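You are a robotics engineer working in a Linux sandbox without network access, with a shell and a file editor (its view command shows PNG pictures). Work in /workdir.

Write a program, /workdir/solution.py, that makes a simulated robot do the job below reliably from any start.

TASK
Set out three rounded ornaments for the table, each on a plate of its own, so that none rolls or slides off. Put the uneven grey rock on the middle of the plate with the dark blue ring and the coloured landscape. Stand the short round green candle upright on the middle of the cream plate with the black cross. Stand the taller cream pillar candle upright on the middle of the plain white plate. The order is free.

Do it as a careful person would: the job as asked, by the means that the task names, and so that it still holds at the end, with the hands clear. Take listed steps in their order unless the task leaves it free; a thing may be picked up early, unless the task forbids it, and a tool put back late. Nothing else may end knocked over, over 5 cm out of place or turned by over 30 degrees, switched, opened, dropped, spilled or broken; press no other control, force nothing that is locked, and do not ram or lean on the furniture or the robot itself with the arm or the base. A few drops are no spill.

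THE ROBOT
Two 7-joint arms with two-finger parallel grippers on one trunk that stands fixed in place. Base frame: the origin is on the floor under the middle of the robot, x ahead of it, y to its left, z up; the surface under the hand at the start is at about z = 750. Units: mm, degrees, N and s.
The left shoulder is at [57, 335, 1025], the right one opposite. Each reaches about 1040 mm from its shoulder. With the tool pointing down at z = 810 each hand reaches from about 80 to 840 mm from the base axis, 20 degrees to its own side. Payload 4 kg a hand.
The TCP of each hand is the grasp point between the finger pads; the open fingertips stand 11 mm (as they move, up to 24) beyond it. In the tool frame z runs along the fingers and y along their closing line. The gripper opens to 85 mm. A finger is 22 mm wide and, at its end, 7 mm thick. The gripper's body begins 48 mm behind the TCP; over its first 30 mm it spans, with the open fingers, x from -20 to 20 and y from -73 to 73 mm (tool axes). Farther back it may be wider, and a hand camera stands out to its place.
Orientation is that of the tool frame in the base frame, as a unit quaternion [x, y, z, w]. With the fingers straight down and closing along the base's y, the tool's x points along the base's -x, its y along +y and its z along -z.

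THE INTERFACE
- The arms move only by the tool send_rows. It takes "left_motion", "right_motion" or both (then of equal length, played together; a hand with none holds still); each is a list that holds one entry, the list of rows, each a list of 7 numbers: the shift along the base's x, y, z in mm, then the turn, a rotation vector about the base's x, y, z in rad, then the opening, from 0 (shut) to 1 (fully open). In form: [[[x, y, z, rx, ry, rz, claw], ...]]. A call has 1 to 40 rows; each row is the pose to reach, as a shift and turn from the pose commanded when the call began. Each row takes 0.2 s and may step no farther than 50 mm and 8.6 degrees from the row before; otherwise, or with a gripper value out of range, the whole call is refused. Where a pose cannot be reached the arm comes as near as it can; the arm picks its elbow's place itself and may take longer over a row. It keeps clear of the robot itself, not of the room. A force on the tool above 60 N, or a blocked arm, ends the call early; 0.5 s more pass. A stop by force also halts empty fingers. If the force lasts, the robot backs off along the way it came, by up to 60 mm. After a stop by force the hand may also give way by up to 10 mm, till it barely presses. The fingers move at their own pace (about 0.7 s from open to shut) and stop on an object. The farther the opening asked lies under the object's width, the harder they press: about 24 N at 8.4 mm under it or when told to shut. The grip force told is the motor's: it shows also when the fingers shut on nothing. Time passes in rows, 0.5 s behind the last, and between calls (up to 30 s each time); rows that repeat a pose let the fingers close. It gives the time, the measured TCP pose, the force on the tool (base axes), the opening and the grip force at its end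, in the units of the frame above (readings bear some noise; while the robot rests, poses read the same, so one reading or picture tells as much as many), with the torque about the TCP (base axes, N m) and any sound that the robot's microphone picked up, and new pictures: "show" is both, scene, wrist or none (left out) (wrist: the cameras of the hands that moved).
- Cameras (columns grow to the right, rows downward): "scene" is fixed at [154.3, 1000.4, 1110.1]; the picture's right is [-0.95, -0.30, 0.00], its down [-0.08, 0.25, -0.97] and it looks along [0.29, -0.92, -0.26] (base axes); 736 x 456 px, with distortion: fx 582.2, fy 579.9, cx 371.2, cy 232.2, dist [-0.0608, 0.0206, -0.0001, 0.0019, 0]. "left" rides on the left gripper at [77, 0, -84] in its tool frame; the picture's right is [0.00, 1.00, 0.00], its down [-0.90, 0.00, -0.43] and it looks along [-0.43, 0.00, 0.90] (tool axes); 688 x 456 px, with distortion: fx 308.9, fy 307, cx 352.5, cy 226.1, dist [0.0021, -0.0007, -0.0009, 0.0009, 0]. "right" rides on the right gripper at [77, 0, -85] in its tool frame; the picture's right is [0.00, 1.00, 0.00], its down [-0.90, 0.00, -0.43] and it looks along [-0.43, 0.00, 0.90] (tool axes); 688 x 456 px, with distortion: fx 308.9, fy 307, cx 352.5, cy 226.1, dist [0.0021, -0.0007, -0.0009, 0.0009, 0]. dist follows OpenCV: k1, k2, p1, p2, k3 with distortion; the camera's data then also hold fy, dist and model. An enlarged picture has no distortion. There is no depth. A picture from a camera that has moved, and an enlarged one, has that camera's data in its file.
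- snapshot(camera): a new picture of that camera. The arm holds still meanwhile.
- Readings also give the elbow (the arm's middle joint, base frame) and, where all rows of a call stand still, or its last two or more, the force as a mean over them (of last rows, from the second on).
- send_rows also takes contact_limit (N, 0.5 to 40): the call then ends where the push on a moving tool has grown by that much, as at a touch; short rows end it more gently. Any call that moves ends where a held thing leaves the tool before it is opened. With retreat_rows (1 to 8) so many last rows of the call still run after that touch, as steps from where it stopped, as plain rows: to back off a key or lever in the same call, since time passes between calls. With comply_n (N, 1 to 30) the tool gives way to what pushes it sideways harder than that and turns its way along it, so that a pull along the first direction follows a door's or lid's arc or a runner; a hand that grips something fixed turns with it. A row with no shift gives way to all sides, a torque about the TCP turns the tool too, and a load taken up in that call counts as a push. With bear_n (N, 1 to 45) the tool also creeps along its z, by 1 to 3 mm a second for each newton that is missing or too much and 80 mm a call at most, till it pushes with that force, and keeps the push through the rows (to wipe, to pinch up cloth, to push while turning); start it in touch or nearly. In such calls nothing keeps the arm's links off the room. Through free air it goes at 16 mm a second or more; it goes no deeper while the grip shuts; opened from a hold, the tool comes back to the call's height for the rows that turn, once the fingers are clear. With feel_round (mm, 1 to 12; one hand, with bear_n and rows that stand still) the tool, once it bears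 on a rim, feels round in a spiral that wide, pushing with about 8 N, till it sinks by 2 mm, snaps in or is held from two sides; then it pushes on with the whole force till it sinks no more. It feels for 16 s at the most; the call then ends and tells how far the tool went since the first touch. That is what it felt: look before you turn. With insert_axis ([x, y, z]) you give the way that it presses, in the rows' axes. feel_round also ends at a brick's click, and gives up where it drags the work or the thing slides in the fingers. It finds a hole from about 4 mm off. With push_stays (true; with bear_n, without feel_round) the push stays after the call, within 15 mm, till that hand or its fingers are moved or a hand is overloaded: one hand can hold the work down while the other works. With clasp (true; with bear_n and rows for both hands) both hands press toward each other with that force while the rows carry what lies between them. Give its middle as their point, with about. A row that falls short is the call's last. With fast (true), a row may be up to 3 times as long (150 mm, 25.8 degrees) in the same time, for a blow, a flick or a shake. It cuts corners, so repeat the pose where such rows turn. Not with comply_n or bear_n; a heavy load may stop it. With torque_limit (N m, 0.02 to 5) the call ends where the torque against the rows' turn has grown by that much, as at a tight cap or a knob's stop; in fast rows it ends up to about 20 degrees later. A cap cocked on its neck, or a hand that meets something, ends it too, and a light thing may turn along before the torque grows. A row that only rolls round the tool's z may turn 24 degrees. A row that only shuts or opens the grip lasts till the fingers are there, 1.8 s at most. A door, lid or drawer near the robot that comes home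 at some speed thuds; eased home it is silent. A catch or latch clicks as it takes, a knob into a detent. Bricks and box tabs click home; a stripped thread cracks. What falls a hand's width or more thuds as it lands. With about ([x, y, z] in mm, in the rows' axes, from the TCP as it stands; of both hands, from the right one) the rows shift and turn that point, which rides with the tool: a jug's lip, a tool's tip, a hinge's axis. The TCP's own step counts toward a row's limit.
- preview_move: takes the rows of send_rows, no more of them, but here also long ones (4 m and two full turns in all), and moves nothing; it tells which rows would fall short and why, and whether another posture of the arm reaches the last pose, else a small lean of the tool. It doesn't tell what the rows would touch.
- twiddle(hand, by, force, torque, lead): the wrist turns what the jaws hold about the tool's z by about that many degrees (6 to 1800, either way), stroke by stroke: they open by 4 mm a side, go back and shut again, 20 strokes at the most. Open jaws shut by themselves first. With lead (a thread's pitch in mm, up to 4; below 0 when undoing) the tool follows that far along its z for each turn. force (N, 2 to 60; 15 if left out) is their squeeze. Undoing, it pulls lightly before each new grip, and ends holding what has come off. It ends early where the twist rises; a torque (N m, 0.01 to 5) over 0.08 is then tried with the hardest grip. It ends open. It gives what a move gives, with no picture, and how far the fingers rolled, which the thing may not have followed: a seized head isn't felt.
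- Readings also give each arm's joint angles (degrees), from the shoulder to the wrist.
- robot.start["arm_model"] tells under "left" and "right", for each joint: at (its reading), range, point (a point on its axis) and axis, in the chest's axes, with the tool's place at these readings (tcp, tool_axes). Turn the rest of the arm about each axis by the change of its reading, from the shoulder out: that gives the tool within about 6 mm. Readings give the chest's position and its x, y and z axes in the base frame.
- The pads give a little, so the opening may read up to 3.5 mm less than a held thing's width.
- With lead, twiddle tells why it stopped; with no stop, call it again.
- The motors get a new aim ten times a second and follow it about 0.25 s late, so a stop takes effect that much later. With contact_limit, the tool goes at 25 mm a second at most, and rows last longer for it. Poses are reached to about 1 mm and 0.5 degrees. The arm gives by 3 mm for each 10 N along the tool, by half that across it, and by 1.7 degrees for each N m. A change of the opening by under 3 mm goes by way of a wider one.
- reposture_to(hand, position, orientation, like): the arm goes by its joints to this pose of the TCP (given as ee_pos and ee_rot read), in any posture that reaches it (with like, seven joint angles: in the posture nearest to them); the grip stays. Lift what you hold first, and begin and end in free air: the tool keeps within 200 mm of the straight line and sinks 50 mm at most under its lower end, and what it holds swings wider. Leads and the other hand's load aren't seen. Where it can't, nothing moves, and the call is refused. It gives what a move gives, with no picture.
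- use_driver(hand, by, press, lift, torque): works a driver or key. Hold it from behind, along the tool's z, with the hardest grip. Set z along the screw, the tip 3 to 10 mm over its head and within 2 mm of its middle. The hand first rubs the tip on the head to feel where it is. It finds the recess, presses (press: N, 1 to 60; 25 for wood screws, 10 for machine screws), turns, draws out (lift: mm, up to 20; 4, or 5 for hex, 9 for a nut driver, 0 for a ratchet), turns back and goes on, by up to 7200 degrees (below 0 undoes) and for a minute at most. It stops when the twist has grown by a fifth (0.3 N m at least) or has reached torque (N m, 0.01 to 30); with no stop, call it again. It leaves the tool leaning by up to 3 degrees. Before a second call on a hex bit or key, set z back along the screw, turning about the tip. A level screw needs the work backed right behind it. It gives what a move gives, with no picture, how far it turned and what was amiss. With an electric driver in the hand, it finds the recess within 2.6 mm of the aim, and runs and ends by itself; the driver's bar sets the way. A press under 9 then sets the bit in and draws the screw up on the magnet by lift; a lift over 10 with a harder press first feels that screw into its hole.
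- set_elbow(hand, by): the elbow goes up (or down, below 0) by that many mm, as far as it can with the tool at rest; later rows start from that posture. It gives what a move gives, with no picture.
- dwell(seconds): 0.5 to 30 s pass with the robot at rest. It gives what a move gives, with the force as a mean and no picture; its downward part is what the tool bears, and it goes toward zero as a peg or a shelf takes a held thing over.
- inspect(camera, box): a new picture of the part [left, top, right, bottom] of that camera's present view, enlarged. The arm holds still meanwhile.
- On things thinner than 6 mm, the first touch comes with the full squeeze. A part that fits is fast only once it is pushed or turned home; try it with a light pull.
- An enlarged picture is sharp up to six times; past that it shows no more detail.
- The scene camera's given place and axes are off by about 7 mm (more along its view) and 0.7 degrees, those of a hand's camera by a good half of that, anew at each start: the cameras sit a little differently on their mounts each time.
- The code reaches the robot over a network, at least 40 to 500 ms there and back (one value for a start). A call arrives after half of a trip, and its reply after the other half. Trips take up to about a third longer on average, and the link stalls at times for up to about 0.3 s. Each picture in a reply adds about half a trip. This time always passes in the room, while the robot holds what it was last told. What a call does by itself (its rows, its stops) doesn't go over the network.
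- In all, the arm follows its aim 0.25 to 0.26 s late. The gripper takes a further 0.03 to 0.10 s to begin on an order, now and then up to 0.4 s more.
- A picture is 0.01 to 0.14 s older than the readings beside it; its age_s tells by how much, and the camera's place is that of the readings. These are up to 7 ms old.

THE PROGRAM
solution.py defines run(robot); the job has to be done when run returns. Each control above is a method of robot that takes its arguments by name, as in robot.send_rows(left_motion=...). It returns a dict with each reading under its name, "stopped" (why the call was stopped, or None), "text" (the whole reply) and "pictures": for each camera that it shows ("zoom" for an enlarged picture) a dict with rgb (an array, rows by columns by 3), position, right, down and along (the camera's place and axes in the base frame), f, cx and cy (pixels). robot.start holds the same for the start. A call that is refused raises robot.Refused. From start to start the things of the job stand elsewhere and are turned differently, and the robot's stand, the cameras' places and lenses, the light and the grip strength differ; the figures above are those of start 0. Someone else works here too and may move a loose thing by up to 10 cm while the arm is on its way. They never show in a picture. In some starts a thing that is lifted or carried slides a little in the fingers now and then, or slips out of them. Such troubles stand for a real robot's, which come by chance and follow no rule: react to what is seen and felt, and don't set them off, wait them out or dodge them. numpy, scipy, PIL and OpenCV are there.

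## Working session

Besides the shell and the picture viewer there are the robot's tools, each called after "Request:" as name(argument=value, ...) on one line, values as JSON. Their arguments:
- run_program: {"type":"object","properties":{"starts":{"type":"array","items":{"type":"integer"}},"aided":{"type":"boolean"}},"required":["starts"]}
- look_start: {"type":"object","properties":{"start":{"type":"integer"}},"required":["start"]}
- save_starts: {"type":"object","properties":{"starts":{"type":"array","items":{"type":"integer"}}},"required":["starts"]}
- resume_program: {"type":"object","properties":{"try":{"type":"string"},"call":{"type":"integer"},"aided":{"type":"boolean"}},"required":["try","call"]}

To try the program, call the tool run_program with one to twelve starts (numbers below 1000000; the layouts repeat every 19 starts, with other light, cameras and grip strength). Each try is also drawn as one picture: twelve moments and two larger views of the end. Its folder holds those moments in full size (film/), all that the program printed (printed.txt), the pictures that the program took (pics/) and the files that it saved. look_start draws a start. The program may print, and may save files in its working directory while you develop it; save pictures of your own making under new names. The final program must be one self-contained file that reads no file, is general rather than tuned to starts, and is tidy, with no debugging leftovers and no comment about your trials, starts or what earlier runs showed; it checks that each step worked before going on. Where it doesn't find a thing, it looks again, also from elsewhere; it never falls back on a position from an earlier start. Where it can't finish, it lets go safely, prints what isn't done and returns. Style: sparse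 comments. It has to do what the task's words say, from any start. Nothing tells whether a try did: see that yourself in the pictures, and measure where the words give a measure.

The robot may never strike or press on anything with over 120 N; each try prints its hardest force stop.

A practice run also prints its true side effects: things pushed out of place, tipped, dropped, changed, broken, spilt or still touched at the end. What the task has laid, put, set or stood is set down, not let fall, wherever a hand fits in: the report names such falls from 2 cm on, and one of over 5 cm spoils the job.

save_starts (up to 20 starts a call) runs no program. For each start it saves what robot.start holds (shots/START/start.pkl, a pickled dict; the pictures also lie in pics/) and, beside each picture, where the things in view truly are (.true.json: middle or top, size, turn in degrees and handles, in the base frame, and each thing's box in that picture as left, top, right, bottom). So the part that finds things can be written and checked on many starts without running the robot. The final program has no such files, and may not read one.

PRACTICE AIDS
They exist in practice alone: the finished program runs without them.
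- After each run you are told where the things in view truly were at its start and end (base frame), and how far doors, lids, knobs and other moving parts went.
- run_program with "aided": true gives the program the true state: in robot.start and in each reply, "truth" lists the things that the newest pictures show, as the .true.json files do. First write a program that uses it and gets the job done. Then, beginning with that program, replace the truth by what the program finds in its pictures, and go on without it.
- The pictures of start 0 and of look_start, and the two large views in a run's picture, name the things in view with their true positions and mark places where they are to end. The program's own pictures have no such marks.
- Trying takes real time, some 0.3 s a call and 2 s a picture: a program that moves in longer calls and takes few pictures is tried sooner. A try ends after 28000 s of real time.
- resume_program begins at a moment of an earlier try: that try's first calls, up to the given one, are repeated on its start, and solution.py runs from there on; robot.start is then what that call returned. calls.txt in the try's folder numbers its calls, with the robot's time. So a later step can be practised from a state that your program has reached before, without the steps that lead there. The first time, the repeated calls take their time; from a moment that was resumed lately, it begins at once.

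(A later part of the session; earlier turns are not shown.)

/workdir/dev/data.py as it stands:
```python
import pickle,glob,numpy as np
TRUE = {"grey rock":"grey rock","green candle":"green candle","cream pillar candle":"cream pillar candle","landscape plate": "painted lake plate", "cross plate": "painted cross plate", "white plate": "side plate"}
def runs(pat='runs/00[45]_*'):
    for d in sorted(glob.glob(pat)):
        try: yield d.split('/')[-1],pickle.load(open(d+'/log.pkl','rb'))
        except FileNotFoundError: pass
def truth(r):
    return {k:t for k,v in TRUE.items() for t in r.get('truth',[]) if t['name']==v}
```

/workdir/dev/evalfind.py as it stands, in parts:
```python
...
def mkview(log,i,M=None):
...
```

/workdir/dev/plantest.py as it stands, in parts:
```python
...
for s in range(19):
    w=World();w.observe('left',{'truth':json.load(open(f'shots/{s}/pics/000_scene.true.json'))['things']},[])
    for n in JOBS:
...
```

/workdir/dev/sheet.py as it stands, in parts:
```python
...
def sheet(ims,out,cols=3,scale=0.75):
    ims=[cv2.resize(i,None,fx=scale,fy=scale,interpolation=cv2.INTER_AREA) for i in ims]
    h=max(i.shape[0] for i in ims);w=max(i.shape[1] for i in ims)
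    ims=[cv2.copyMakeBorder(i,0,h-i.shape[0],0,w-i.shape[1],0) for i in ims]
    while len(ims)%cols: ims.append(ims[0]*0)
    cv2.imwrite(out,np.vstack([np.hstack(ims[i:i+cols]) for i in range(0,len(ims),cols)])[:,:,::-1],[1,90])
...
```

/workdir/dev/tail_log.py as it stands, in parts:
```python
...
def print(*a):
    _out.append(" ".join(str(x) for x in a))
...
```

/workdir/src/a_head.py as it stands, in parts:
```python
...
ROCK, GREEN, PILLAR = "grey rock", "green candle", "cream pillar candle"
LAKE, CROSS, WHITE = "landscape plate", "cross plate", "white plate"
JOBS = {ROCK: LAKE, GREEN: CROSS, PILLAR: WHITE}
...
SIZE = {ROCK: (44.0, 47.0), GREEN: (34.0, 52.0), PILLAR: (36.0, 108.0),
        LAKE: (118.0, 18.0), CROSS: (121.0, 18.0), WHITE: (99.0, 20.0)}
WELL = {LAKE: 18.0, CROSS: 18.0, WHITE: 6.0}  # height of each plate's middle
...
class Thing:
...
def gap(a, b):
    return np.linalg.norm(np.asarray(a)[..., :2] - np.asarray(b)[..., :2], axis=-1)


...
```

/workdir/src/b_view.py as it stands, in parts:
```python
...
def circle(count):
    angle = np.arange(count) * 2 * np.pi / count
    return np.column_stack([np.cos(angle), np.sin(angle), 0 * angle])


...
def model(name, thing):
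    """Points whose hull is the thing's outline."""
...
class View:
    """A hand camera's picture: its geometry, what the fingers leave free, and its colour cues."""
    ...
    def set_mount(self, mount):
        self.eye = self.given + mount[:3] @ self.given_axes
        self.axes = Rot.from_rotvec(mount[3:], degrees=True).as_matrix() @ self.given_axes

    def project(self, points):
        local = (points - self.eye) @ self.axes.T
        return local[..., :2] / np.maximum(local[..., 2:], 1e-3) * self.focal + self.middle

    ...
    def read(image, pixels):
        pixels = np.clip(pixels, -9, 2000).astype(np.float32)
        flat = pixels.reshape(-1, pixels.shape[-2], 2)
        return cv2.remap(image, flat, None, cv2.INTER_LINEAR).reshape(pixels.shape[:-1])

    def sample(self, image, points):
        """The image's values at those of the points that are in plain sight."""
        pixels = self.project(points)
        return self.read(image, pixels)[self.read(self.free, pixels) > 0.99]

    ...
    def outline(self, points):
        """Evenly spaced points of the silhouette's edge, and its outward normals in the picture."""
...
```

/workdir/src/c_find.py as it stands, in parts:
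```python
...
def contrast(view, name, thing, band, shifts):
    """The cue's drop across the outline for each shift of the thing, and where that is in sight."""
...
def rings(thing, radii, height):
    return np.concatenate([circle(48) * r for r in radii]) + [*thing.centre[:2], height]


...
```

View /workdir/start0/pics/000_scene.png

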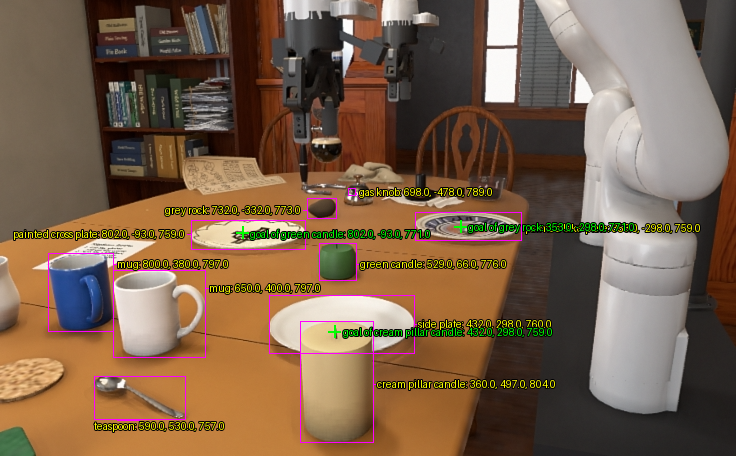

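```bash
cd /workdir && cat dev/sheet.py && ls runs runs/005_start1 && python -c "
import pickle
l=pickle.load(open('runs/005_start1/log.pkl','rb'))
print([(t,h) for t,h,r in l])
r=l[0][2];print(r.keys());p=r['pictures']['left'];print({k:v for k,v in p.items() if k!='rgb'});print(r['truth'][:3])
"; cat runs/005_start1/calls.txt | head -70 | cut -c1-150
```

```text
import pickle,sys,numpy as np,cv2
def sheet(ims,out,cols=3,scale=0.75):
    ims=[cv2.resize(i,None,fx=scale,fy=scale,interpolation=cv2.INTER_AREA) for i in ims]
    h=max(i.shape[0] for i in ims);w=max(i.shape[1] for i in ims)
    ims=[cv2.copyMakeBorder(i,0,h-i.shape[0],0,w-i.shape[1],0) for i in ims]
    while len(ims)%cols: ims.append(ims[0]*0)
    cv2.imwrite(out,np.vstack([np.hstack(ims[i:i+cols]) for i in range(0,len(ims),cols)])[:,:,::-1],[1,90])
def label(im,t):
    im=np.ascontiguousarray(im).copy();cv2.putText(im,t,(5,22),0,0.7,(0,255,255),2);return im
if __name__=='__main__':
    log=pickle.load(open(sys.argv[1],'rb'))
    idx=[int(a) for a in sys.argv[2:]] or range(len(log))
    print([(i,l[0]) for i,l in enumerate(log)])
    sheet([label(log[i][2]['pictures'][log[i][1]]['rgb'],f'{i} {log[i][0]}') for i in idx],'view/s.jpg',4,0.62)
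runs:
002_start0
003_start0
004_start0
004_start10
004_start16
004_start6
005_start1
005_start12
005_start13
005_start15
005_start18
005_start2
005_start27
005_start4
005_start5
005_start7

runs/005_start1:
calls.txt
film
film.png
log.pkl
mount.pkl
notes.txt
pics
printed.txt
solution.py
[('all', 'left'), ('all', 'right'), ('all', 'left'), ('all', 'right'), ('all', 'left'), ('all', 'right'), ('all', 'right'), ('grey rock', 'right'), ('grey rock', 'right'), ('landscape plate', 'right'), ('landscape plate', 'right'), ('all', 'right'), ('all', 'left'), ('green candle', 'left'), ('green candle', 'left'), ('cross plate', 'left'), ('cross plate', 'left'), ('all', 'right'), ('all', 'left'), ('cream pillar candle', 'left'), ('cream pillar candle', 'left'), ('white plate', 'left'), ('white plate', 'left'), ('all', 'left')]
dict_keys(['stopped', 'text', 'taken', 'truth', 'pictures'])
{'position': array([ 449.8,  277.4, 1231.6]), 'right': array([-1.    , -0.0019,  0.0016]), 'down': array([-0.0016,  0.9833,  0.182 ]), 'along': array([-0.0019,  0.182 , -0.9833]), 'f': 308.9, 'cx': 352.5, 'cy': 226.1, 'fy': 307.0, 'dist': array([ 0.0021, -0.0007, -0.0009,  0.0009,  0.    ]), 'model': 'radial', 'age_s': 0.023}
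[{'name': 'grey rock', 'centre': [833.0, -403.0, 773.0], 'size': [87.0, 46.0, 47.0], 'yaw': -121.0, 'tilt': 0, 'foot_top_z': [750.0, 797.0]}, {'name': 'painted lake plate', 'centre': [396.0, -190.0, 759.0], 'size': [236.0, 236.0, 18.0], 'yaw': 2.0, 'tilt': 0, 'foot_top_z': [750.0, 768.0]}, {'name': 'green candle', 'centre': [729.0, 200.0, 776.0], 'size': [68.0, 68.0, 52.0], 'yaw': 106.0, 'tilt': 0, 'foot_top_z': [750.0, 802.0]}]
1 3.8 s send_rows
2 4.0 s snapshot
3 4.3 s snapshot
4 8.2 s send_rows
5 8.4 s snapshot
6 8.7 s snapshot
7 11.5 s send_rows
8 11.7 s snapshot
9 11.9 s snapshot
10 15.4 s send_rows
11 18.7 s send_rows
12 18.9 s snapshot
13 22.9 s send_rows
14 24.6 s send_rows
15 24.8 s snapshot
16 26.4 s send_rows
17 29.9 s send_rows
18 30.1 s snapshot
19 31.7 s send_rows
20 33.6 s send_rows
21 37.3 s send_rows
22 41.0 s send_rows
23 41.2 s snapshot
24 42.6 s send_rows
25 47.5 s send_rows
26 47.7 s snapshot
27 49.3 s send_rows
28 51.6 s send_rows
29 53.2 s send_rows
30 55.6 s send_rows
31 55.8 s snapshot
32 58.1 s send_rows
33 61.2 s send_rows
34 61.4 s snapshot
35 63.9 s send_rows
36 64.0 s snapshot
37 65.7 s send_rows
38 69.3 s send_rows
39 69.6 s snapshot
40 71.2 s send_rows
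41 73.2 s send_rows
42 76.3 s send_rows
43 79.4 s send_rows
44 79.6 s snapshot
45 81.0 s send_rows
46 86.2 s send_rows
47 86.4 s snapshot
48 87.8 s send_rows
49 90.1 s send_rows
50 91.9 s send_rows
51 96.4 s send_rows
52 99.5 s send_rows
53 99.7 s snapshot
54 103.0 s send_rows
55 105.3 s send_rows
56 105.5 s snapshot
57 107.4 s send_rows
58 108.9 s send_rows
59 109.1 s snapshot
60 110.7 s send_rows
61 114.3 s send_rows
62 114.5 s snapshot
63 116.2 s send_rows
64 118.2 s send_rows
65 121.5 s send_rows
66 124.8 s send_rows
67 124.9 s snapshot
68 126.4 s send_rows
69 131.4 s send_rows
70 131.6 s snapshot
```

```bash
cd /workdir && python dev/sheet.py runs/005_start1/log.pkl
```

```text
[(0, 'all'), (1, 'all'), (2, 'all'), (3, 'all'), (4, 'all'), (5, 'all'), (6, 'all'), (7, 'grey rock'), (8, 'grey rock'), (9, 'landscape plate'), (10, 'landscape plate'), (11, 'all'), (12, 'all'), (13, 'green candle'), (14, 'green candle'), (15, 'cross plate'), (16, 'cross plate'), (17, 'all'), (18, 'all'), (19, 'cream pillar candle'), (20, 'cream pillar candle'), (21, 'white plate'), (22, 'white plate'), (23, 'all')]
```

View /workdir/view/s.jpg

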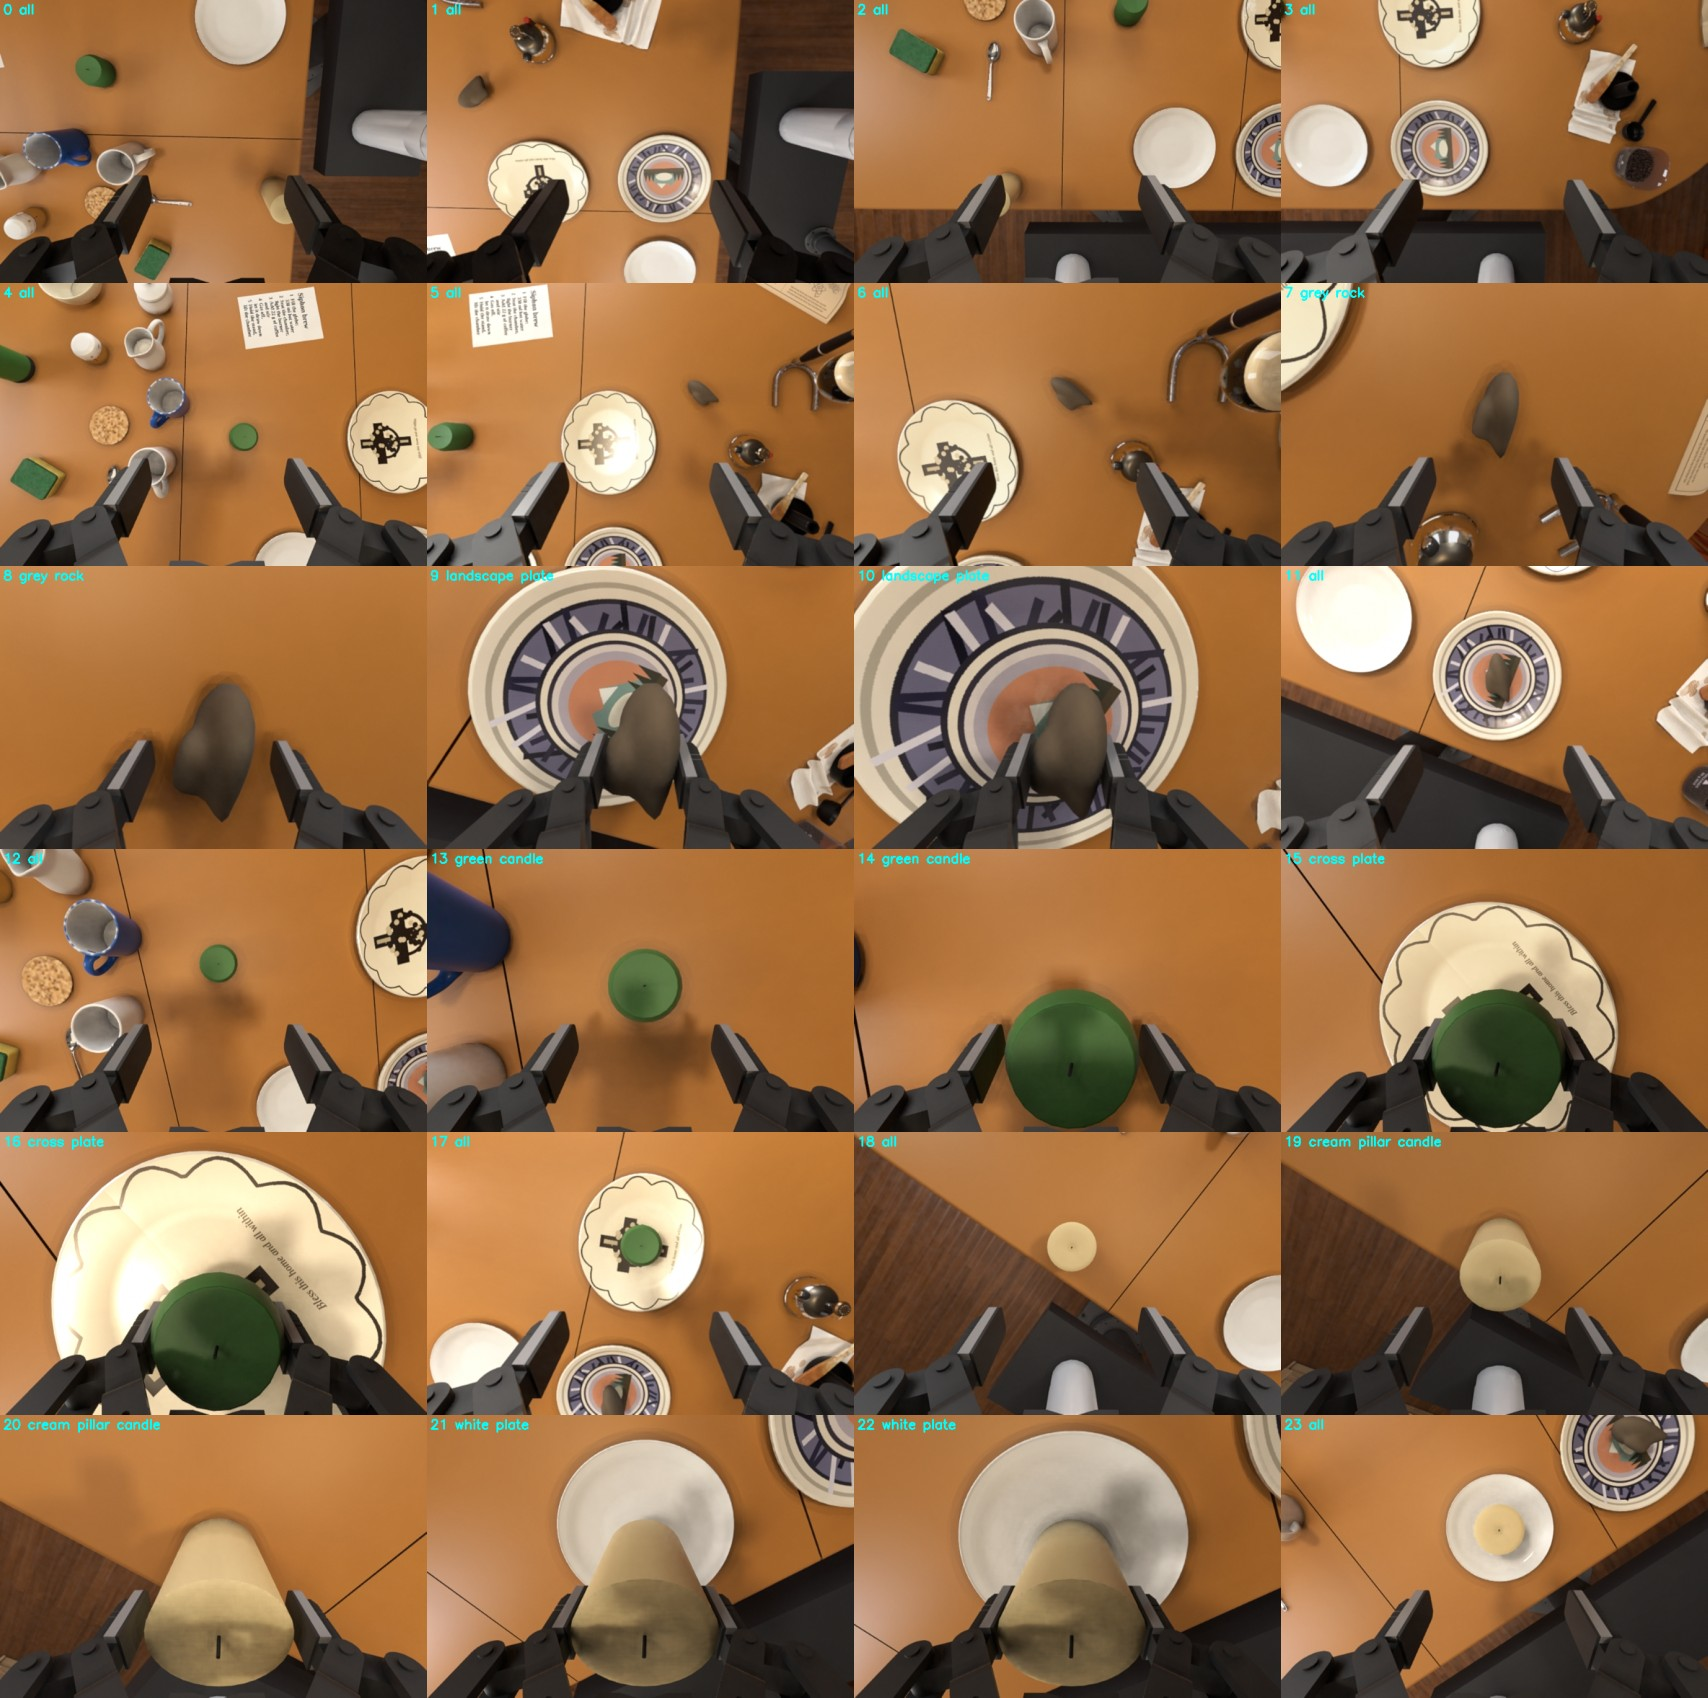

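```bash
cd /workdir && grep -h "touch\|width" runs/004_start0/notes.txt runs/005_start1/notes.txt runs/005_start13/notes.txt runs/005_start7/notes.txt | cut -c1-200 | head -30; grep -h "CLUTTER\|TROUBLE" runs/00[45]*/notes.txt | cut -c1-220 | head -20
cat > dev/feat.py <<'E'
import sys;sys.path.insert(0,'dev')
from evalfind import *
res=pickle.load(open('dev/res.pkl','rb'))
np.set_printoptions(precision=2,suppress=True,linewidth=200)
F={n:[] for n in SIZE}
for run,log in runs():
    M=pickle.load(open(f'runs/{run}/mount.pkl','rb'))
    for i in range(len(log)):
        if log[i][0] in JOBS and log[i-1][0]==log[i][0] and (i+1==len(log) or log[i+1][0]!=log[i][0]): continue
        v,T=mkview(log,i,M)
        for r in res:
            if r['run']!=run or r['i']!=i: continue
            for k,f in enumerate(r['found']):
                n=r['name'];e=gap(f[0],r['t']['centre']) if r['t'] else 999
                ok=e<22 and f[2]==90
                if not ok and e<40 and k>0: continue
                th=Thing(f[0],f[1],f[2]);p=model(n,th)
                ins=v.sample(v.light,th.centre+np.concatenate([(p-th.centre)*k for k in (.2,.4,.6)]))
                out=v.sample(v.table,rings(th,(SIZE[n][0]+15,SIZE[n][0]+30),th.centre[2]))
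                onp=n==ROCK and f[0][2]>780
                F[n].append((ok,f[3],f[4],ins.mean(),ins.std(),1 if onp else out.mean(),i<6,f[2],run,i))
pickle.dump(F,open('dev/feat.pkl','wb'))
for n in SIZE:
    A=np.array([f[:8] for f in F[n]],float);g=A[A[:,0]==1];b=A[A[:,0]==0]
    print(n,len(g),len(b))
    for q in (0,2,10,50,98,100): print('  good',q,np.percentile(g[:,1:6],q,axis=0))
    for f in sorted([f for f in F[n] if not f[0]],key=lambda f:-f[1]*min(f[2]+.3,1))[:7]: print('  bad',np.array(f[1:8],float),f[8:])
E
python dev/feat.py
```

```text
width 40.9
touch [-0.7 -1.  -0.1 -0.2  0.  -0.1] [-1.2, 0.2, -3.0] 40.9 stopped in row 21 (right hand): the force on the tool changed by as much as was asked; the
width 67.3
touch [ 0.2 -0.7 -0.4  0.2 -0.1  0.1] [-0.1, -0.6, 1.2] 67.3 stopped in row 22 (left hand): the force on the tool changed by as much as was asked; the 
width 71.5
touch [ 0.3  0.3  1.4 -0.4  0.   0.4] [0.1, -0.1, -2.5] 71.5 stopped in row 22 (left hand): the force on the tool changed by as much as was asked; the 
width 39.3
touch [-1.3 -0.6  2.9 -0.4  0.   0.1] [-0.6, 0.0, -3.1] 38.4 stopped in row 20 (right hand): the force on the tool changed by as much as was asked; the
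width 67.9
touch [-0.6 -1.2  1.6 -0.1  0.1 -0. ] [-0.7, 0.2, -0.8] 67.9 stopped in row 21 (right hand): the force on the tool changed by as much as was asked; the
width 72.1
touch [ 0.8 -0.2  0.3 -0.1 -0.1  0.1] [-0.2, 0.0, -2.6] 72.1 stopped in row 21 (left hand): the force on the tool changed by as much as was asked; the 
width 39.7
touch [ 0.3  1.   2.5  0.2 -0.   0. ] [0.5, 0.3, -2.6] 39.1 stopped in row 21 (right hand): the force on the tool changed by as much as was asked; the
width 67.6
touch [ 0.2 -0.   1.4  0.  -0.   0.1] [0.1, -0.2, -0.6] 67.6 stopped in row 21 (left hand): the force on the tool changed by as much as was asked; the 
width 71.2
touch [-0.8  0.9  1.5  0.1 -0.2 -0.1] [-1.1, -0.2, -3.2] 71.2 stopped in row 21 (left hand): the force on the tool changed by as much as was asked; the 
grey rock 81 70
  good 0 [ 0.62  0.53 -0.96  0.03  0.93]
  good 2 [ 0.7   0.59 -0.79  0.04  0.94]
  good 10 [ 0.74  0.94 -0.65  0.06  1.  ]
  good 50 [ 0.83  1.   -0.49  0.1   1.  ]
  good 98 [ 0.99  1.   -0.25  0.2   1.  ]
  good 100 [ 1.    1.   -0.19  0.21  1.  ]
  bad [ 0.92  0.65 -0.83  0.41  0.99  1.   90.  ] ('005_start12', 5)
  bad [ 0.95  0.61 -1.7   0.1   0.3   1.   90.  ] ('005_start27', 3)
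  bad [ 0.91  0.64 -1.61  0.17  0.48  0.   90.  ] ('004_start6', 11)
  bad [ 0.92  0.6  -1.71  0.1   0.3   1.   90.  ] ('004_start6', 3)
  bad [ 0.92  0.6  -1.68  0.1   0.2   1.   90.  ] ('005_start4', 3)
  bad [ 0.98  0.54 -1.84  0.12  0.29  1.   90.  ] ('005_start15', 3)
  bad [ 0.82  0.82 -0.81  0.33  0.97  1.   90.  ] ('005_start1', 3)
green candle 101 138
  good 0 [ 0.41  0.51 -0.47  0.01  0.  ]
  good 2 [ 0.55  0.56 -0.41  0.01  0.  ]
  good 10 [ 0.6   0.78 -0.19  0.02  0.01]
  good 50 [ 0.9   1.   -0.05  0.07  0.98]
  good 98 [1.   1.   0.05 0.34 1.  ]
  good 100 [1.   1.   0.06 0.38 1.  ]
  bad [ 0.89  0.64 -0.42  0.05  0.65  1.    0.  ] ('004_start0', 4)
  bad [ 0.89  0.61 -0.45  0.06  0.65  1.    0.  ] ('005_start1', 4)
  bad [ 0.89  0.6  -0.44  0.06  0.65  1.    0.  ] ('005_start1', 4)
  bad [ 0.92  0.56 -0.41  0.05  0.64  1.    0.  ] ('005_start7', 4)
  bad [ 0.83  0.62 -0.42  0.05  0.65  1.    0.  ] ('004_start0', 4)
  bad [ 0.74  0.85 -0.13  0.16  0.9   1.    0.  ] ('005_start12', 0)
  bad [ 0.74  1.   -0.13  0.03  0.77  1.    0.  ] ('005_start5', 2)
cream pillar candle 71 10
  good 0 [0.49 0.67 0.19 0.02 0.  ]
  good 2 [0.51 0.72 0.21 0.02 0.  ]
  good 10 [0.58 0.86 0.3  0.02 0.  ]
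  good 50 [1.   1.   0.41 0.05 0.88]
  good 98 [1.   1.   0.48 0.27 1.  ]
  good 100 [1.   1.   0.51 0.3  1.  ]
  bad [0.71 0.42 0.31 0.06 0.95 1.   0.  ] ('005_start18', 5)
  bad [0.5  0.71 0.39 0.18 0.9  1.   0.  ] ('005_start4', 2)
  bad [0.46 0.72 0.38 0.15 0.89 1.   0.  ] ('005_start15', 2)
  bad [0.46 0.72 0.22 0.15 0.47 0.   0.  ] ('004_start6', 6)
  bad [0.61 0.43 0.28 0.06 0.91 1.   0.  ] ('005_start5', 5)
  bad [0.52 0.5  0.32 0.07 0.91 1.   0.  ] ('005_start5', 5)
  bad [0.52 0.49 0.35 0.06 0.92 1.   0.  ] ('005_start18', 5)
landscape plate 80 4
  good 0 [ 0.48  0.36 -0.53  0.24  0.64]
  good 2 [ 0.54  0.36 -0.5   0.25  0.73]
  good 10 [ 0.62  0.39 -0.32  0.28  0.82]
  good 50 [ 1.    0.81 -0.11  0.36  1.  ]
  good 98 [1.   1.   0.22 0.54 1.  ]
  good 100 [1.   1.   0.24 0.62 1.  ]
  bad [ 0.56  0.36 -0.94  1.21  0.9   1.   90.  ] ('005_start18', 1)
  bad [ 0.54  0.38 -0.97  1.19  0.9   1.   90.  ] ('005_start13', 1)
  bad [ 0.45  0.42 -1.35  1.15  0.8   1.   90.  ] ('005_start7', 1)
  bad [ 0.43  0.44 -1.26  1.09  0.75  1.   90.  ] ('004_start0', 1)
cross plate 116 46
  good 0 [ 0.57  0.36 -0.07  0.    0.86]
  good 2 [0.69 0.36 0.03 0.01 0.93]
  good 10 [0.85 0.41 0.09 0.17 0.98]
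  good 50 [1.   0.57 0.33 0.4  1.  ]
  good 98 [1.   1.   0.69 0.75 1.  ]
  good 100 [1.   1.   0.71 0.83 1.  ]
  bad [ 0.73  0.43  0.68  0.01  1.    1.   90.  ] ('004_start16', 1)
  bad [ 0.75  0.36  0.64  0.02  1.    0.   90.  ] ('005_start7', 11)
  bad [ 0.71  0.39  0.58  0.01  1.    0.   90.  ] ('004_start10', 18)
  bad [ 0.58  0.54  0.66  0.02  1.    1.   90.  ] ('005_start13', 3)
  bad [ 0.65  0.43  0.52  0.02  1.    1.   90.  ] ('005_start13', 2)
  bad [ 0.62  0.46  0.75  0.03  1.    1.   90.  ] ('005_start1', 3)
  bad [ 0.6   0.47  0.56  0.02  1.    0.   90.  ] ('005_start13', 18)
white plate 105 59
  good 0 [0.46 0.36 0.31 0.   0.67]
  good 2 [0.55 0.36 0.34 0.   0.72]
  good 10 [0.66 0.45 0.42 0.02 0.9 ]
  good 50 [1.   0.67 0.55 0.02 1.  ]
  good 98 [1.   1.   0.7  0.16 1.  ]
  good 100 [1.   1.   0.76 0.17 1.  ]
  bad [ 0.73  0.51  0.34  0.57  0.95  0.   90.  ] ('005_start13', 12)
  bad [ 0.65  0.6   0.12  0.68  0.89  1.   90.  ] ('005_start1', 4)
  bad [ 0.57  0.71  0.12  0.62  0.83  1.   90.  ] ('005_start7', 2)
  bad [ 0.85  0.36  0.53  0.32  0.98  1.   90.  ] ('005_start27', 2)
  bad [ 0.55  0.76  0.11  0.61  0.74  1.   90.  ] ('005_start2', 4)
  bad [ 0.82  0.36  0.68  0.    1.    1.   90.  ] ('005_start18', 3)
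  bad [ 0.7   0.47  0.49  0.43  0.96  0.   90.  ] ('004_start16', 12)grep: runs/004_start0/notes.txt: No such file or directory
```

```bash
cd /workdir && python dev/showbad.py weak 12 green pillar
```

```text
24
```

View /workdir/view/s.jpg

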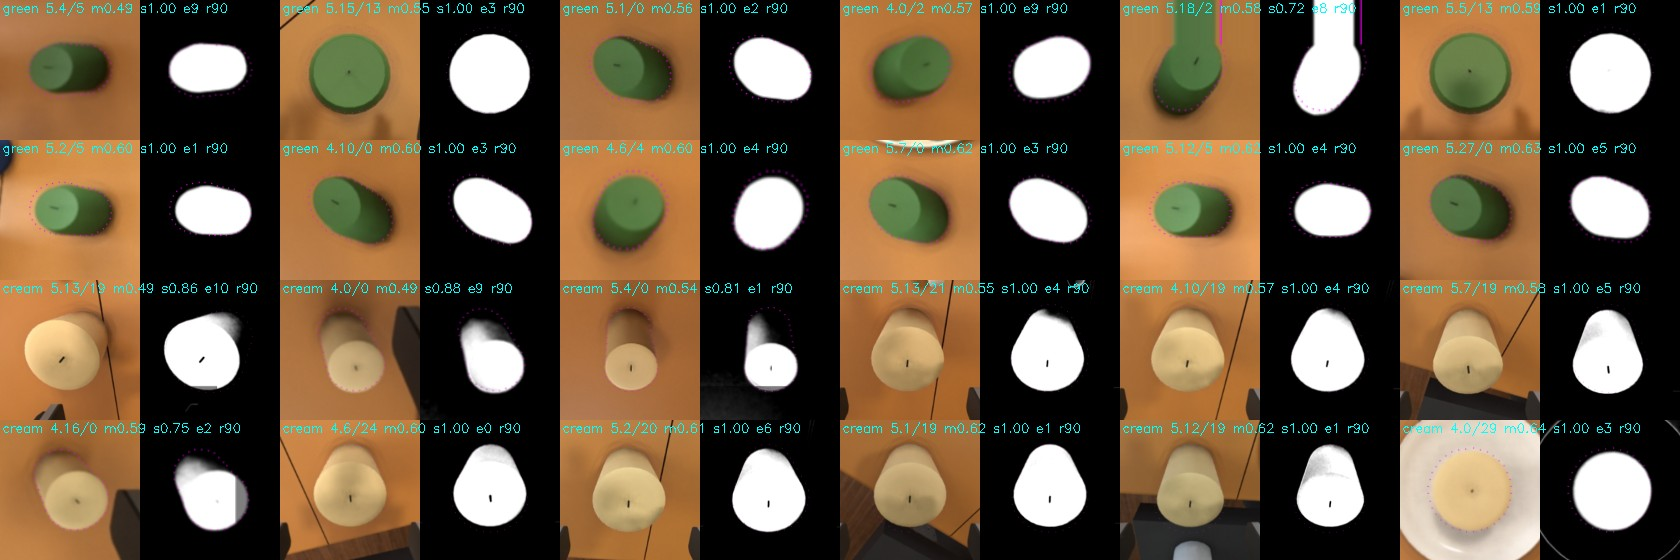

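```bash
cd /workdir && cat > dev/dims.py <<'E'
import sys;sys.path.insert(0,'dev')
from evalfind import *
from scipy.optimize import minimize
np.set_printoptions(precision=2,suppress=True,linewidth=200)
S={GREEN:[],PILLAR:[],LAKE:[],CROSS:[],WHITE:[]}
for run,log in runs():
    M=pickle.load(open(f'runs/{run}/mount.pkl','rb'))
    for i in range(len(log)):
        v,T=mkview(log,i,M)
        for n in S:
            if n in T and log[i][0] in ('all',n) and T[n]['tilt']<3 and T[n]['foot_top_z'][0]<752:
                th=Thing(np.array(T[n]['centre']),T[n]['yaw'])
                if contrast(v,n,th,3,np.zeros((1,3)))[1].mean()>.8 and np.linalg.norm(v.eye-th.centre)>130:
                    w=View.__new__(View);w.__dict__={k:x for k,x in v.__dict__.items() if k not in('cue','light','table')};w.cue=v.cue[n];S[n].append((w,th))
def edges(v,pts):
    e,nm=v.outline(pts);px=v.project(e);d=np.linalg.norm(e-v.eye,axis=1)/v.focal[0]
    ks=np.linspace(-7,7,29)
    P=px[:,None]+nm[:,None]*(ks[None]/d[:,None])[...,None]
    c=v.read(v.cue,P);f=v.read(v.free,P).min(1)>.99
    ok=f&(c[:,:4].mean(1)>.6)&(c[:,-4:].mean(1)<.15)
    off=(c/np.maximum(c[:,:4].mean(1,keepdims=True),.1)).clip(0,1).sum(1)*.5-7.25
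    return (px+nm*(off/d)[:,None])[ok],d[ok]
def sd(v,pts,px,d):
    h=cv2.convexHull(v.project(pts).astype(np.float32))[:,0].astype(float)
    t=np.roll(h,-1,0)-h;nm=t[:,::-1]*[1,-1];nm/=np.linalg.norm(nm,axis=1,keepdims=True)+1e-9
    return ((px[:,None]-h)*nm).sum(2).max(1)*d
def shape(n,p,th):
    if n in WELL: q=circle(72)*[p[0],p[1] if n==CROSS else p[0],0]+[0,0,p[2]];q=Rot.from_euler('z',th.yaw,degrees=True).apply(q)
    else:
        r,h,b,bh,b0=p;q=np.concatenate([circle(48)*a+[0,0,z] for a,z in[(r-b0,0),(r,abs(b0)),(r,h-bh),(r-b,h)]])
    return q+[*th.centre[:2],750]
for n,p0 in [(GREEN,[34,45,3,4,.5]),(PILLAR,[36,100,1,1,.5]),(LAKE,[118,118,16]),(CROSS,[126,115,16]),(WHITE,[99,99,18])]:
    D=[(v,th,*edges(v,shape(n,p0,th))) for v,th in S[n]];D=[d for d in D if len(d[2])>35][:60]
    def res(p):
        out=[]
        for v,th,px,d in D:
            q=shape(n,p,th);r=sd(v,q,px,d)
            J=np.column_stack([sd(v,q+s,px,d)-r for s in([1,0,0],[0,1,0])])
            out.append(r-J@np.linalg.lstsq(J,r,rcond=None)[0])
        return np.concatenate(out)
    s=least_squares(res,p0,diff_step=None,x_scale=1,loss='soft_l1',jac=lambda p:np.column_stack([(res(p+e*.3)-res(p-e*.3))/.6 for e in np.eye(len(p))]),max_nfev=8)
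    print(n,len(D),s.x,'rms',res(s.x).std())
E
python dev/dims.py
```

```text
green candle 60 [32.48 50.86  3.6   7.26  6.69] rms 0.7423530955322923
cream pillar candle 49 [36.64 93.66  0.07 -3.87  4.55] rms 0.6848341038539363
landscape plate 40 [118.86 118.    16.29] rms 0.881248465281311
cross plate 26 [128.64 116.76  12.23] rms 0.9155949878217806
white plate 27 [97.96 97.55 27.32] rms 0.8619523827653229
```

```bash
cd /workdir && cat > dev/side.py <<'E'
import sys;sys.path.insert(0,'dev')
from sheet import *
import json,glob
B=[]
for s in range(19):
    f=glob.glob(f'shots/{s}/pics/*scene.true.json')[0];T=json.load(open(f))
    T=T if isinstance(T,list) else T.get('things',T)
    for t in T:
        if 'candle' in t['name'] or 'plate' in t['name']:
            b=t['box'];B.append((t['name'],-(b[2]-b[0]),s,b,f,t))
ims=[]
for n in sorted({b[0] for b in B}):
    for _,_,s,b,f,t in sorted([b for b in B if b[0]==n],key=lambda b:b[1])[:2]:
        im=cv2.imread(f.replace('.true.json','.png'))[:,:,::-1];c=((b[0]+b[2])/2,(b[1]+b[3])/2);r=int(max(b[2]-b[0],b[3]-b[1])*.6)
        ims.append(cv2.resize(cv2.getRectSubPix(np.ascontiguousarray(im),(2*r,2*r),c),(320,320),interpolation=cv2.INTER_CUBIC));print(n,s,t)
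sheet(ims,'view/s.jpg',5,1.0)
E
python dev/side.py | cut -c1-200
```

```text
cream pillar candle 8 {'name': 'cream pillar candle', 'centre': [407.0, 444.0, 804.0], 'size': [72.0, 72.0, 108.0], 'yaw': 49.0, 'tilt': 0, 'foot_top_z': [750.0, 858.0], 'box': [198, 328, 276, 448]}
cream pillar candle 18 {'name': 'cream pillar candle', 'centre': [372.0, 296.0, 804.0], 'size': [72.0, 72.0, 108.0], 'yaw': 168.0, 'tilt': 0, 'foot_top_z': [750.0, 858.0], 'box': [596, 290, 674, 395]}
green candle 18 {'name': 'green candle', 'centre': [708.0, 181.0, 776.0], 'size': [68.0, 68.0, 52.0], 'yaw': 32.0, 'tilt': 0, 'foot_top_z': [750.0, 802.0], 'box': [305, 340, 365, 407]}
green candle 11 {'name': 'green candle', 'centre': [721.0, 183.0, 776.0], 'size': [68.0, 68.0, 52.0], 'yaw': -53.0, 'tilt': 0, 'foot_top_z': [750.0, 802.0], 'box': [261, 351, 316, 411]}
painted cross plate 7 {'name': 'painted cross plate', 'centre': [710.0, 0.0, 759.0], 'size': [253.0, 230.0, 18.0], 'yaw': 180.0, 'tilt': 0, 'foot_top_z': [750.0, 768.0], 'box': [429, 284, 603, 380]}
painted cross plate 18 {'name': 'painted cross plate', 'centre': [801.0, -103.0, 759.0], 'size': [253.0, 230.0, 18.0], 'yaw': 174.0, 'tilt': 0, 'foot_top_z': [750.0, 768.0], 'box': [135, 257, 303, 331
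painted lake plate 7 {'name': 'painted lake plate', 'centre': [431.0, -242.0, 759.0], 'size': [236.0, 236.0, 18.0], 'yaw': -78.0, 'tilt': 0, 'foot_top_z': [750.0, 768.0], 'box': [174, 293, 343, 394]}
painted lake plate 15 {'name': 'painted lake plate', 'centre': [449.0, -284.0, 759.0], 'size': [236.0, 236.0, 18.0], 'yaw': 157.0, 'tilt': 0, 'foot_top_z': [750.0, 768.0], 'box': [174, 310, 333, 409]}
side plate 0 {'name': 'side plate', 'centre': [432.0, 298.0, 760.0], 'size': [200.0, 197.0, 20.0], 'yaw': -111.0, 'tilt': 0, 'foot_top_z': [750.0, 770.0], 'box': [269, 295, 414, 353]}
side plate 10 {'name': 'side plate', 'centre': [430.0, 88.0, 760.0], 'size': [200.0, 197.0, 20.0], 'yaw': 178.0, 'tilt': 0, 'foot_top_z': [750.0, 770.0], 'box': [340, 285, 478, 345]}
```

View /workdir/view/s.jpg

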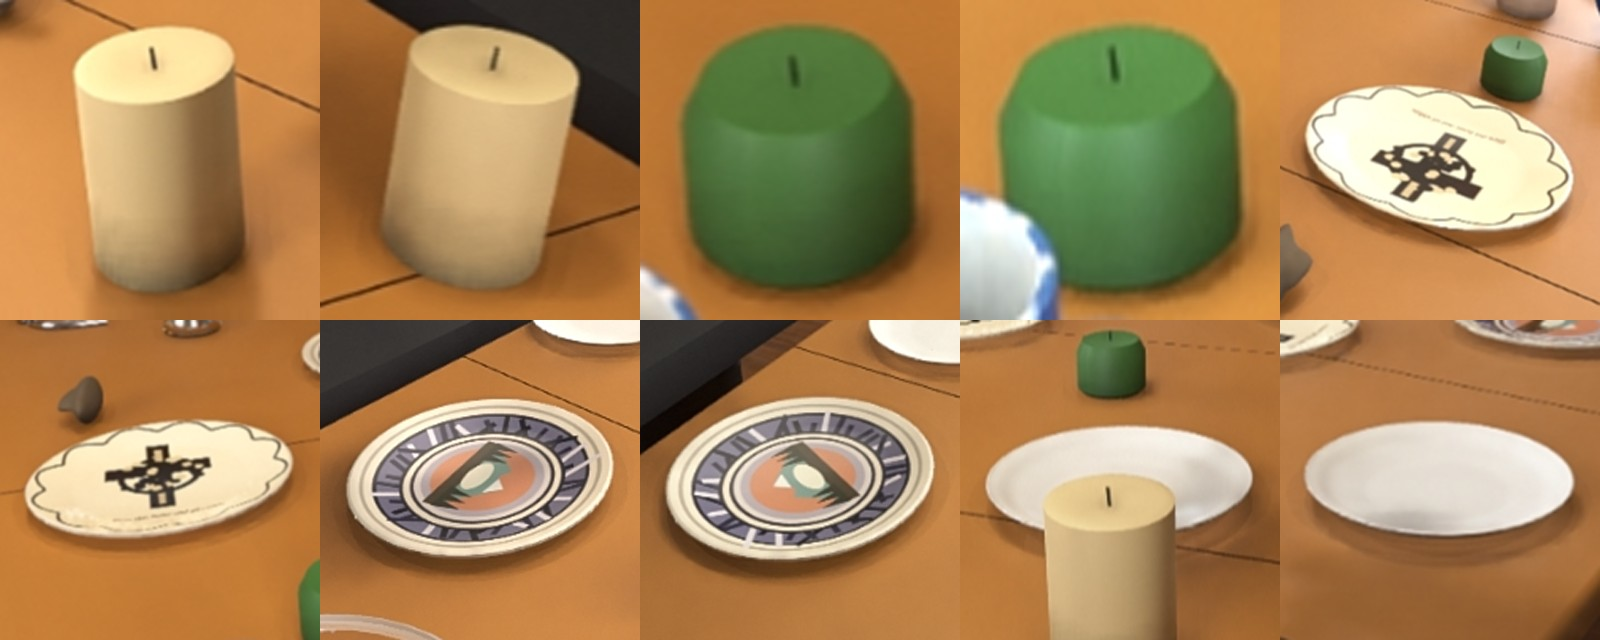

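```bash
cd /workdir && cat > dev/dims2.py <<'E'
import sys;sys.path.insert(0,'dev')
src=open('dev/dims.py').read()
from evalfind import *
np.set_printoptions(precision=2,suppress=True,linewidth=200)
exec(src[src.index('def edges'):src.index('def shape')])
P={GREEN:np.array([33.5,51,5,9,5.]),PILLAR:np.array([36,96.]),LAKE:np.array([118,16.]),CROSS:np.array([127,116,16.]),WHITE:np.array([99,19.])}
def shape(n,p,th):
    if n in WELL: q=circle(72)*[p[0],p[-2],0]+[0,0,p[-1]];q=Rot.from_euler('z',th.yaw,degrees=True).apply(q)
    elif n==PILLAR: q=np.concatenate([circle(48)*p[0]+[0,0,z] for z in(0,p[1])])
    else:
        r,h,b,bh,b0=p;q=np.concatenate([circle(48)*a+[0,0,z] for a,z in[(r-b0,0),(r,bh),(r,h-bh),(r-b,h)]])
    return q+[*th.centre[:2],750]
D={}
for run,log in runs():
    M=pickle.load(open(f'runs/{run}/mount.pkl','rb'))
    for i in range(len(log)):
        v,T=mkview(log,i,M)
        for n in P:
            if n in T and log[i][0] in ('all',n) and T[n]['tilt']<3 and T[n]['foot_top_z'][0]<752:
                th=Thing(np.array(T[n]['centre']),T[n]['yaw'])
                if np.linalg.norm(v.eye-th.centre)>130:
                    w=View.__new__(View);w.__dict__={k:x for k,x in v.__dict__.items() if k not in('cue','light','table')};w.cue=v.cue[n]
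                    px,d=edges(w,shape(n,P[n],th));w.cue=w.free=None
                    if len(px)>25: D.setdefault((run,v.hand),[]).append((n,w,th,px,d))
TM={k:d[0][1] and pickle.load(open(f'runs/{k[0]}/mount.pkl','rb'))[k[1]] for k,d in D.items()};M0=dict(TM)
def gn(res,x,h):
    for _ in range(2):
        r=res(x);J=np.column_stack([(res(x+e*h)-res(x-e*h))/2/(e@h) for e in np.eye(len(x))]);w=1/np.sqrt(1+r**2)**.5
        x=x-np.linalg.lstsq(np.vstack([J*w[:,None],np.eye(len(x))*.3]),np.append(r*w,0*x),rcond=None)[0]
    return x,res(x).std()
for it in range(3):
    for k,L in D.items():
        def res(m):
            o=[]
            for n,v,th,px,d in L: v.set_mount(m);o.append(sd(v,shape(n,P[n],th),px,d))
            return np.concatenate(o)
        TM[k],e=gn(res,TM[k],np.repeat([.5,.1],3))
        if it==2: print(k,len(L),TM[k],'est-true',M0[k]-TM[k],round(e,2))
    for n in P:
        L=[x for l in D.values() for x in l if x[0]==n]
        P[n],e=gn(lambda p:np.concatenate([sd(v,shape(n,p,th),px,d) for n,v,th,px,d in L]),P[n],np.full(len(P[n]),.3));print(n,P[n],round(e,2))
pickle.dump(TM,open('dev/truemounts.pkl','wb'))
E
time python dev/dims2.py | tail -33
```

```text
('004_start0', 'left') 16 [ 2.8   1.3  -4.99  0.09  0.14 -0.63] est-true [-1.74  0.5   4.69 -0.02 -0.11  0.4 ] 0.74
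('004_start0', 'right') 8 [ 0.56  2.87 -5.25 -0.26 -0.41  0.25] est-true [  5.37  -2.56 -11.51   0.26   0.81  -0.06] 0.53
('004_start10', 'left') 15 [ 4.09 -1.49 -1.84 -0.11  0.02  0.22] est-true [-1.3   1.05  1.34  0.01 -0.13 -0.01] 0.73
('004_start10', 'right') 11 [-2.56  0.35 -0.56  0.18  0.26  0.2 ] est-true [-1.29  1.33  0.2  -0.07  0.    0.09] 0.92
('004_start16', 'left') 16 [-0.07 -0.06 -6.09  0.64 -0.24 -0.44] est-true [ 1.84  4.44  0.72 -0.56  0.18 -0.18] 0.69
('004_start16', 'right') 11 [ 4.02  0.28 -5.52 -0.1  -0.23 -0.26] est-true [ 0.73 -0.26  0.33  0.02  0.23  0.23] 0.68
('004_start6', 'left') 20 [ 4.62  0.93 -0.61 -0.27  0.18 -0.31] est-true [ 0.06 -1.54  0.3   0.04  0.02  0.1 ] 0.85
('004_start6', 'right') 15 [1.32 2.86 2.53 0.23 0.13 0.4 ] est-true [-0.34  0.64 -3.91 -0.16 -0.    0.04] 0.81
('005_start1', 'left') 15 [ 0.83 -0.66 -1.88 -0.3   0.01  0.09] est-true [-1.83 -1.27  1.38  0.1  -0.07  0.12] 0.45
('005_start1', 'right') 7 [ 4.15 -2.46  7.3   0.19 -0.26  0.31] est-true [-3.18  2.28 -5.33 -0.28 -0.35 -0.09] 0.82
('005_start12', 'left') 15 [ 3.34  4.59 -0.53 -0.15 -0.22 -0.24] est-true [-0.9  -2.35  1.01  0.39 -0.05  0.23] 0.77
('005_start12', 'right') 12 [ 1.39 -0.77  0.46 -0.39 -0.05 -0.52] est-true [-0.29 -1.95 -1.58  0.17  0.07  0.18] 0.86
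('005_start13', 'left') 15 [ 4.77 -0.02 -5.12 -0.    0.29 -0.24] est-true [-2.56  0.96  1.68 -0.17 -0.46 -0.46] 1.37
('005_start13', 'right') 9 [ 0.58 -0.23  1.07  0.09 -0.23 -0.1 ] est-true [ 1.81  2.65 -4.54 -0.18  0.36  0.39] 0.68
('005_start15', 'left') 16 [ 0.72 -2.67 -5.52 -0.07 -0.18 -0.27] est-true [ 1.    1.65 -6.74 -0.03  0.16  0.31] 0.69
('005_start15', 'right') 11 [ 5.89  2.54  5.65  0.34 -0.23 -0.19] est-true [-3.63  0.41  1.79 -0.02 -0.38  0.21] 0.6
('005_start18', 'left') 14 [-1.8  -0.61 -2.55 -0.16 -0.03  0.22] est-true [ 3.05  2.05 -5.57 -0.1   0.42  0.13] 0.6
('005_start18', 'right') 12 [-0.64  4.17  0.99  0.28 -0.09 -0.08] est-true [ 2.95 -1.81 -5.27  0.22  0.4  -0.03] 0.77
('005_start2', 'left') 18 [-3.88  1.04 -5.2  -0.3  -0.16  0.36] est-true [ 1.33 -1.35 -0.15  0.24  0.14 -0.16] 0.63
('005_start2', 'right') 9 [-0.99  1.73 -1.3   0.25 -0.04 -0.07] est-true [-0.55  0.49  2.23 -0.15 -0.05  0.22] 0.97
('005_start27', 'left') 18 [-0.61 -3.29 -0.88 -0.21  0.17  0.22] est-true [ 0.88  1.78 -0.9  -0.    0.14  0.27] 0.66
('005_start27', 'right') 8 [ 3.84  1.38  4.65 -0.42 -0.05  0.04] est-true [-2.48 -2.18 -2.93  0.33 -0.27  0.07] 0.78
('005_start4', 'left') 14 [ 0.88  4.21 13.44 -0.09 -0.14 -0.29] est-true [-0.11 -2.73 -5.75  0.26 -0.04  0.29] 0.68
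('005_start4', 'right') 11 [2.   0.55 2.52 0.28 0.13 0.1 ] est-true [-2.78  0.65  0.55 -0.13 -0.34 -0.06] 0.88
('005_start5', 'left') 15 [-0.24  2.02  8.36  0.05 -0.19  0.  ] est-true [ 0.83 -0.35 -2.63  0.13  0.15 -0.03] 0.65
('005_start5', 'right') 12 [ 0.09 -3.26 -0.04  0.13  0.07  0.2 ] est-true [-1.05  2.1   0.74 -0.26 -0.05  0.03] 0.71
('005_start7', 'left') 18 [-0.18 -2.1   0.01  0.04 -0.46 -0.02] est-true [ 0.49  3.03 -0.09 -0.02  0.17  0.02] 0.53
('005_start7', 'right') 8 [-3.6   0.06  5.91  0.03 -0.69  0.34] est-true [ 2.82  2.26 -2.23 -0.12  0.4   0.1 ] 0.57
green candle [32.59 46.39  2.25  4.94  2.55] 0.66
cream pillar candle [ 35.97 100.43] 0.99
landscape plate [118.44  16.07] 0.7
cross plate [127.23 115.53  16.18] 0.82
white plate [99.95 19.48] 0.64
real	0m10.013s
user	0m10.002s
sys	0m0.210s
```

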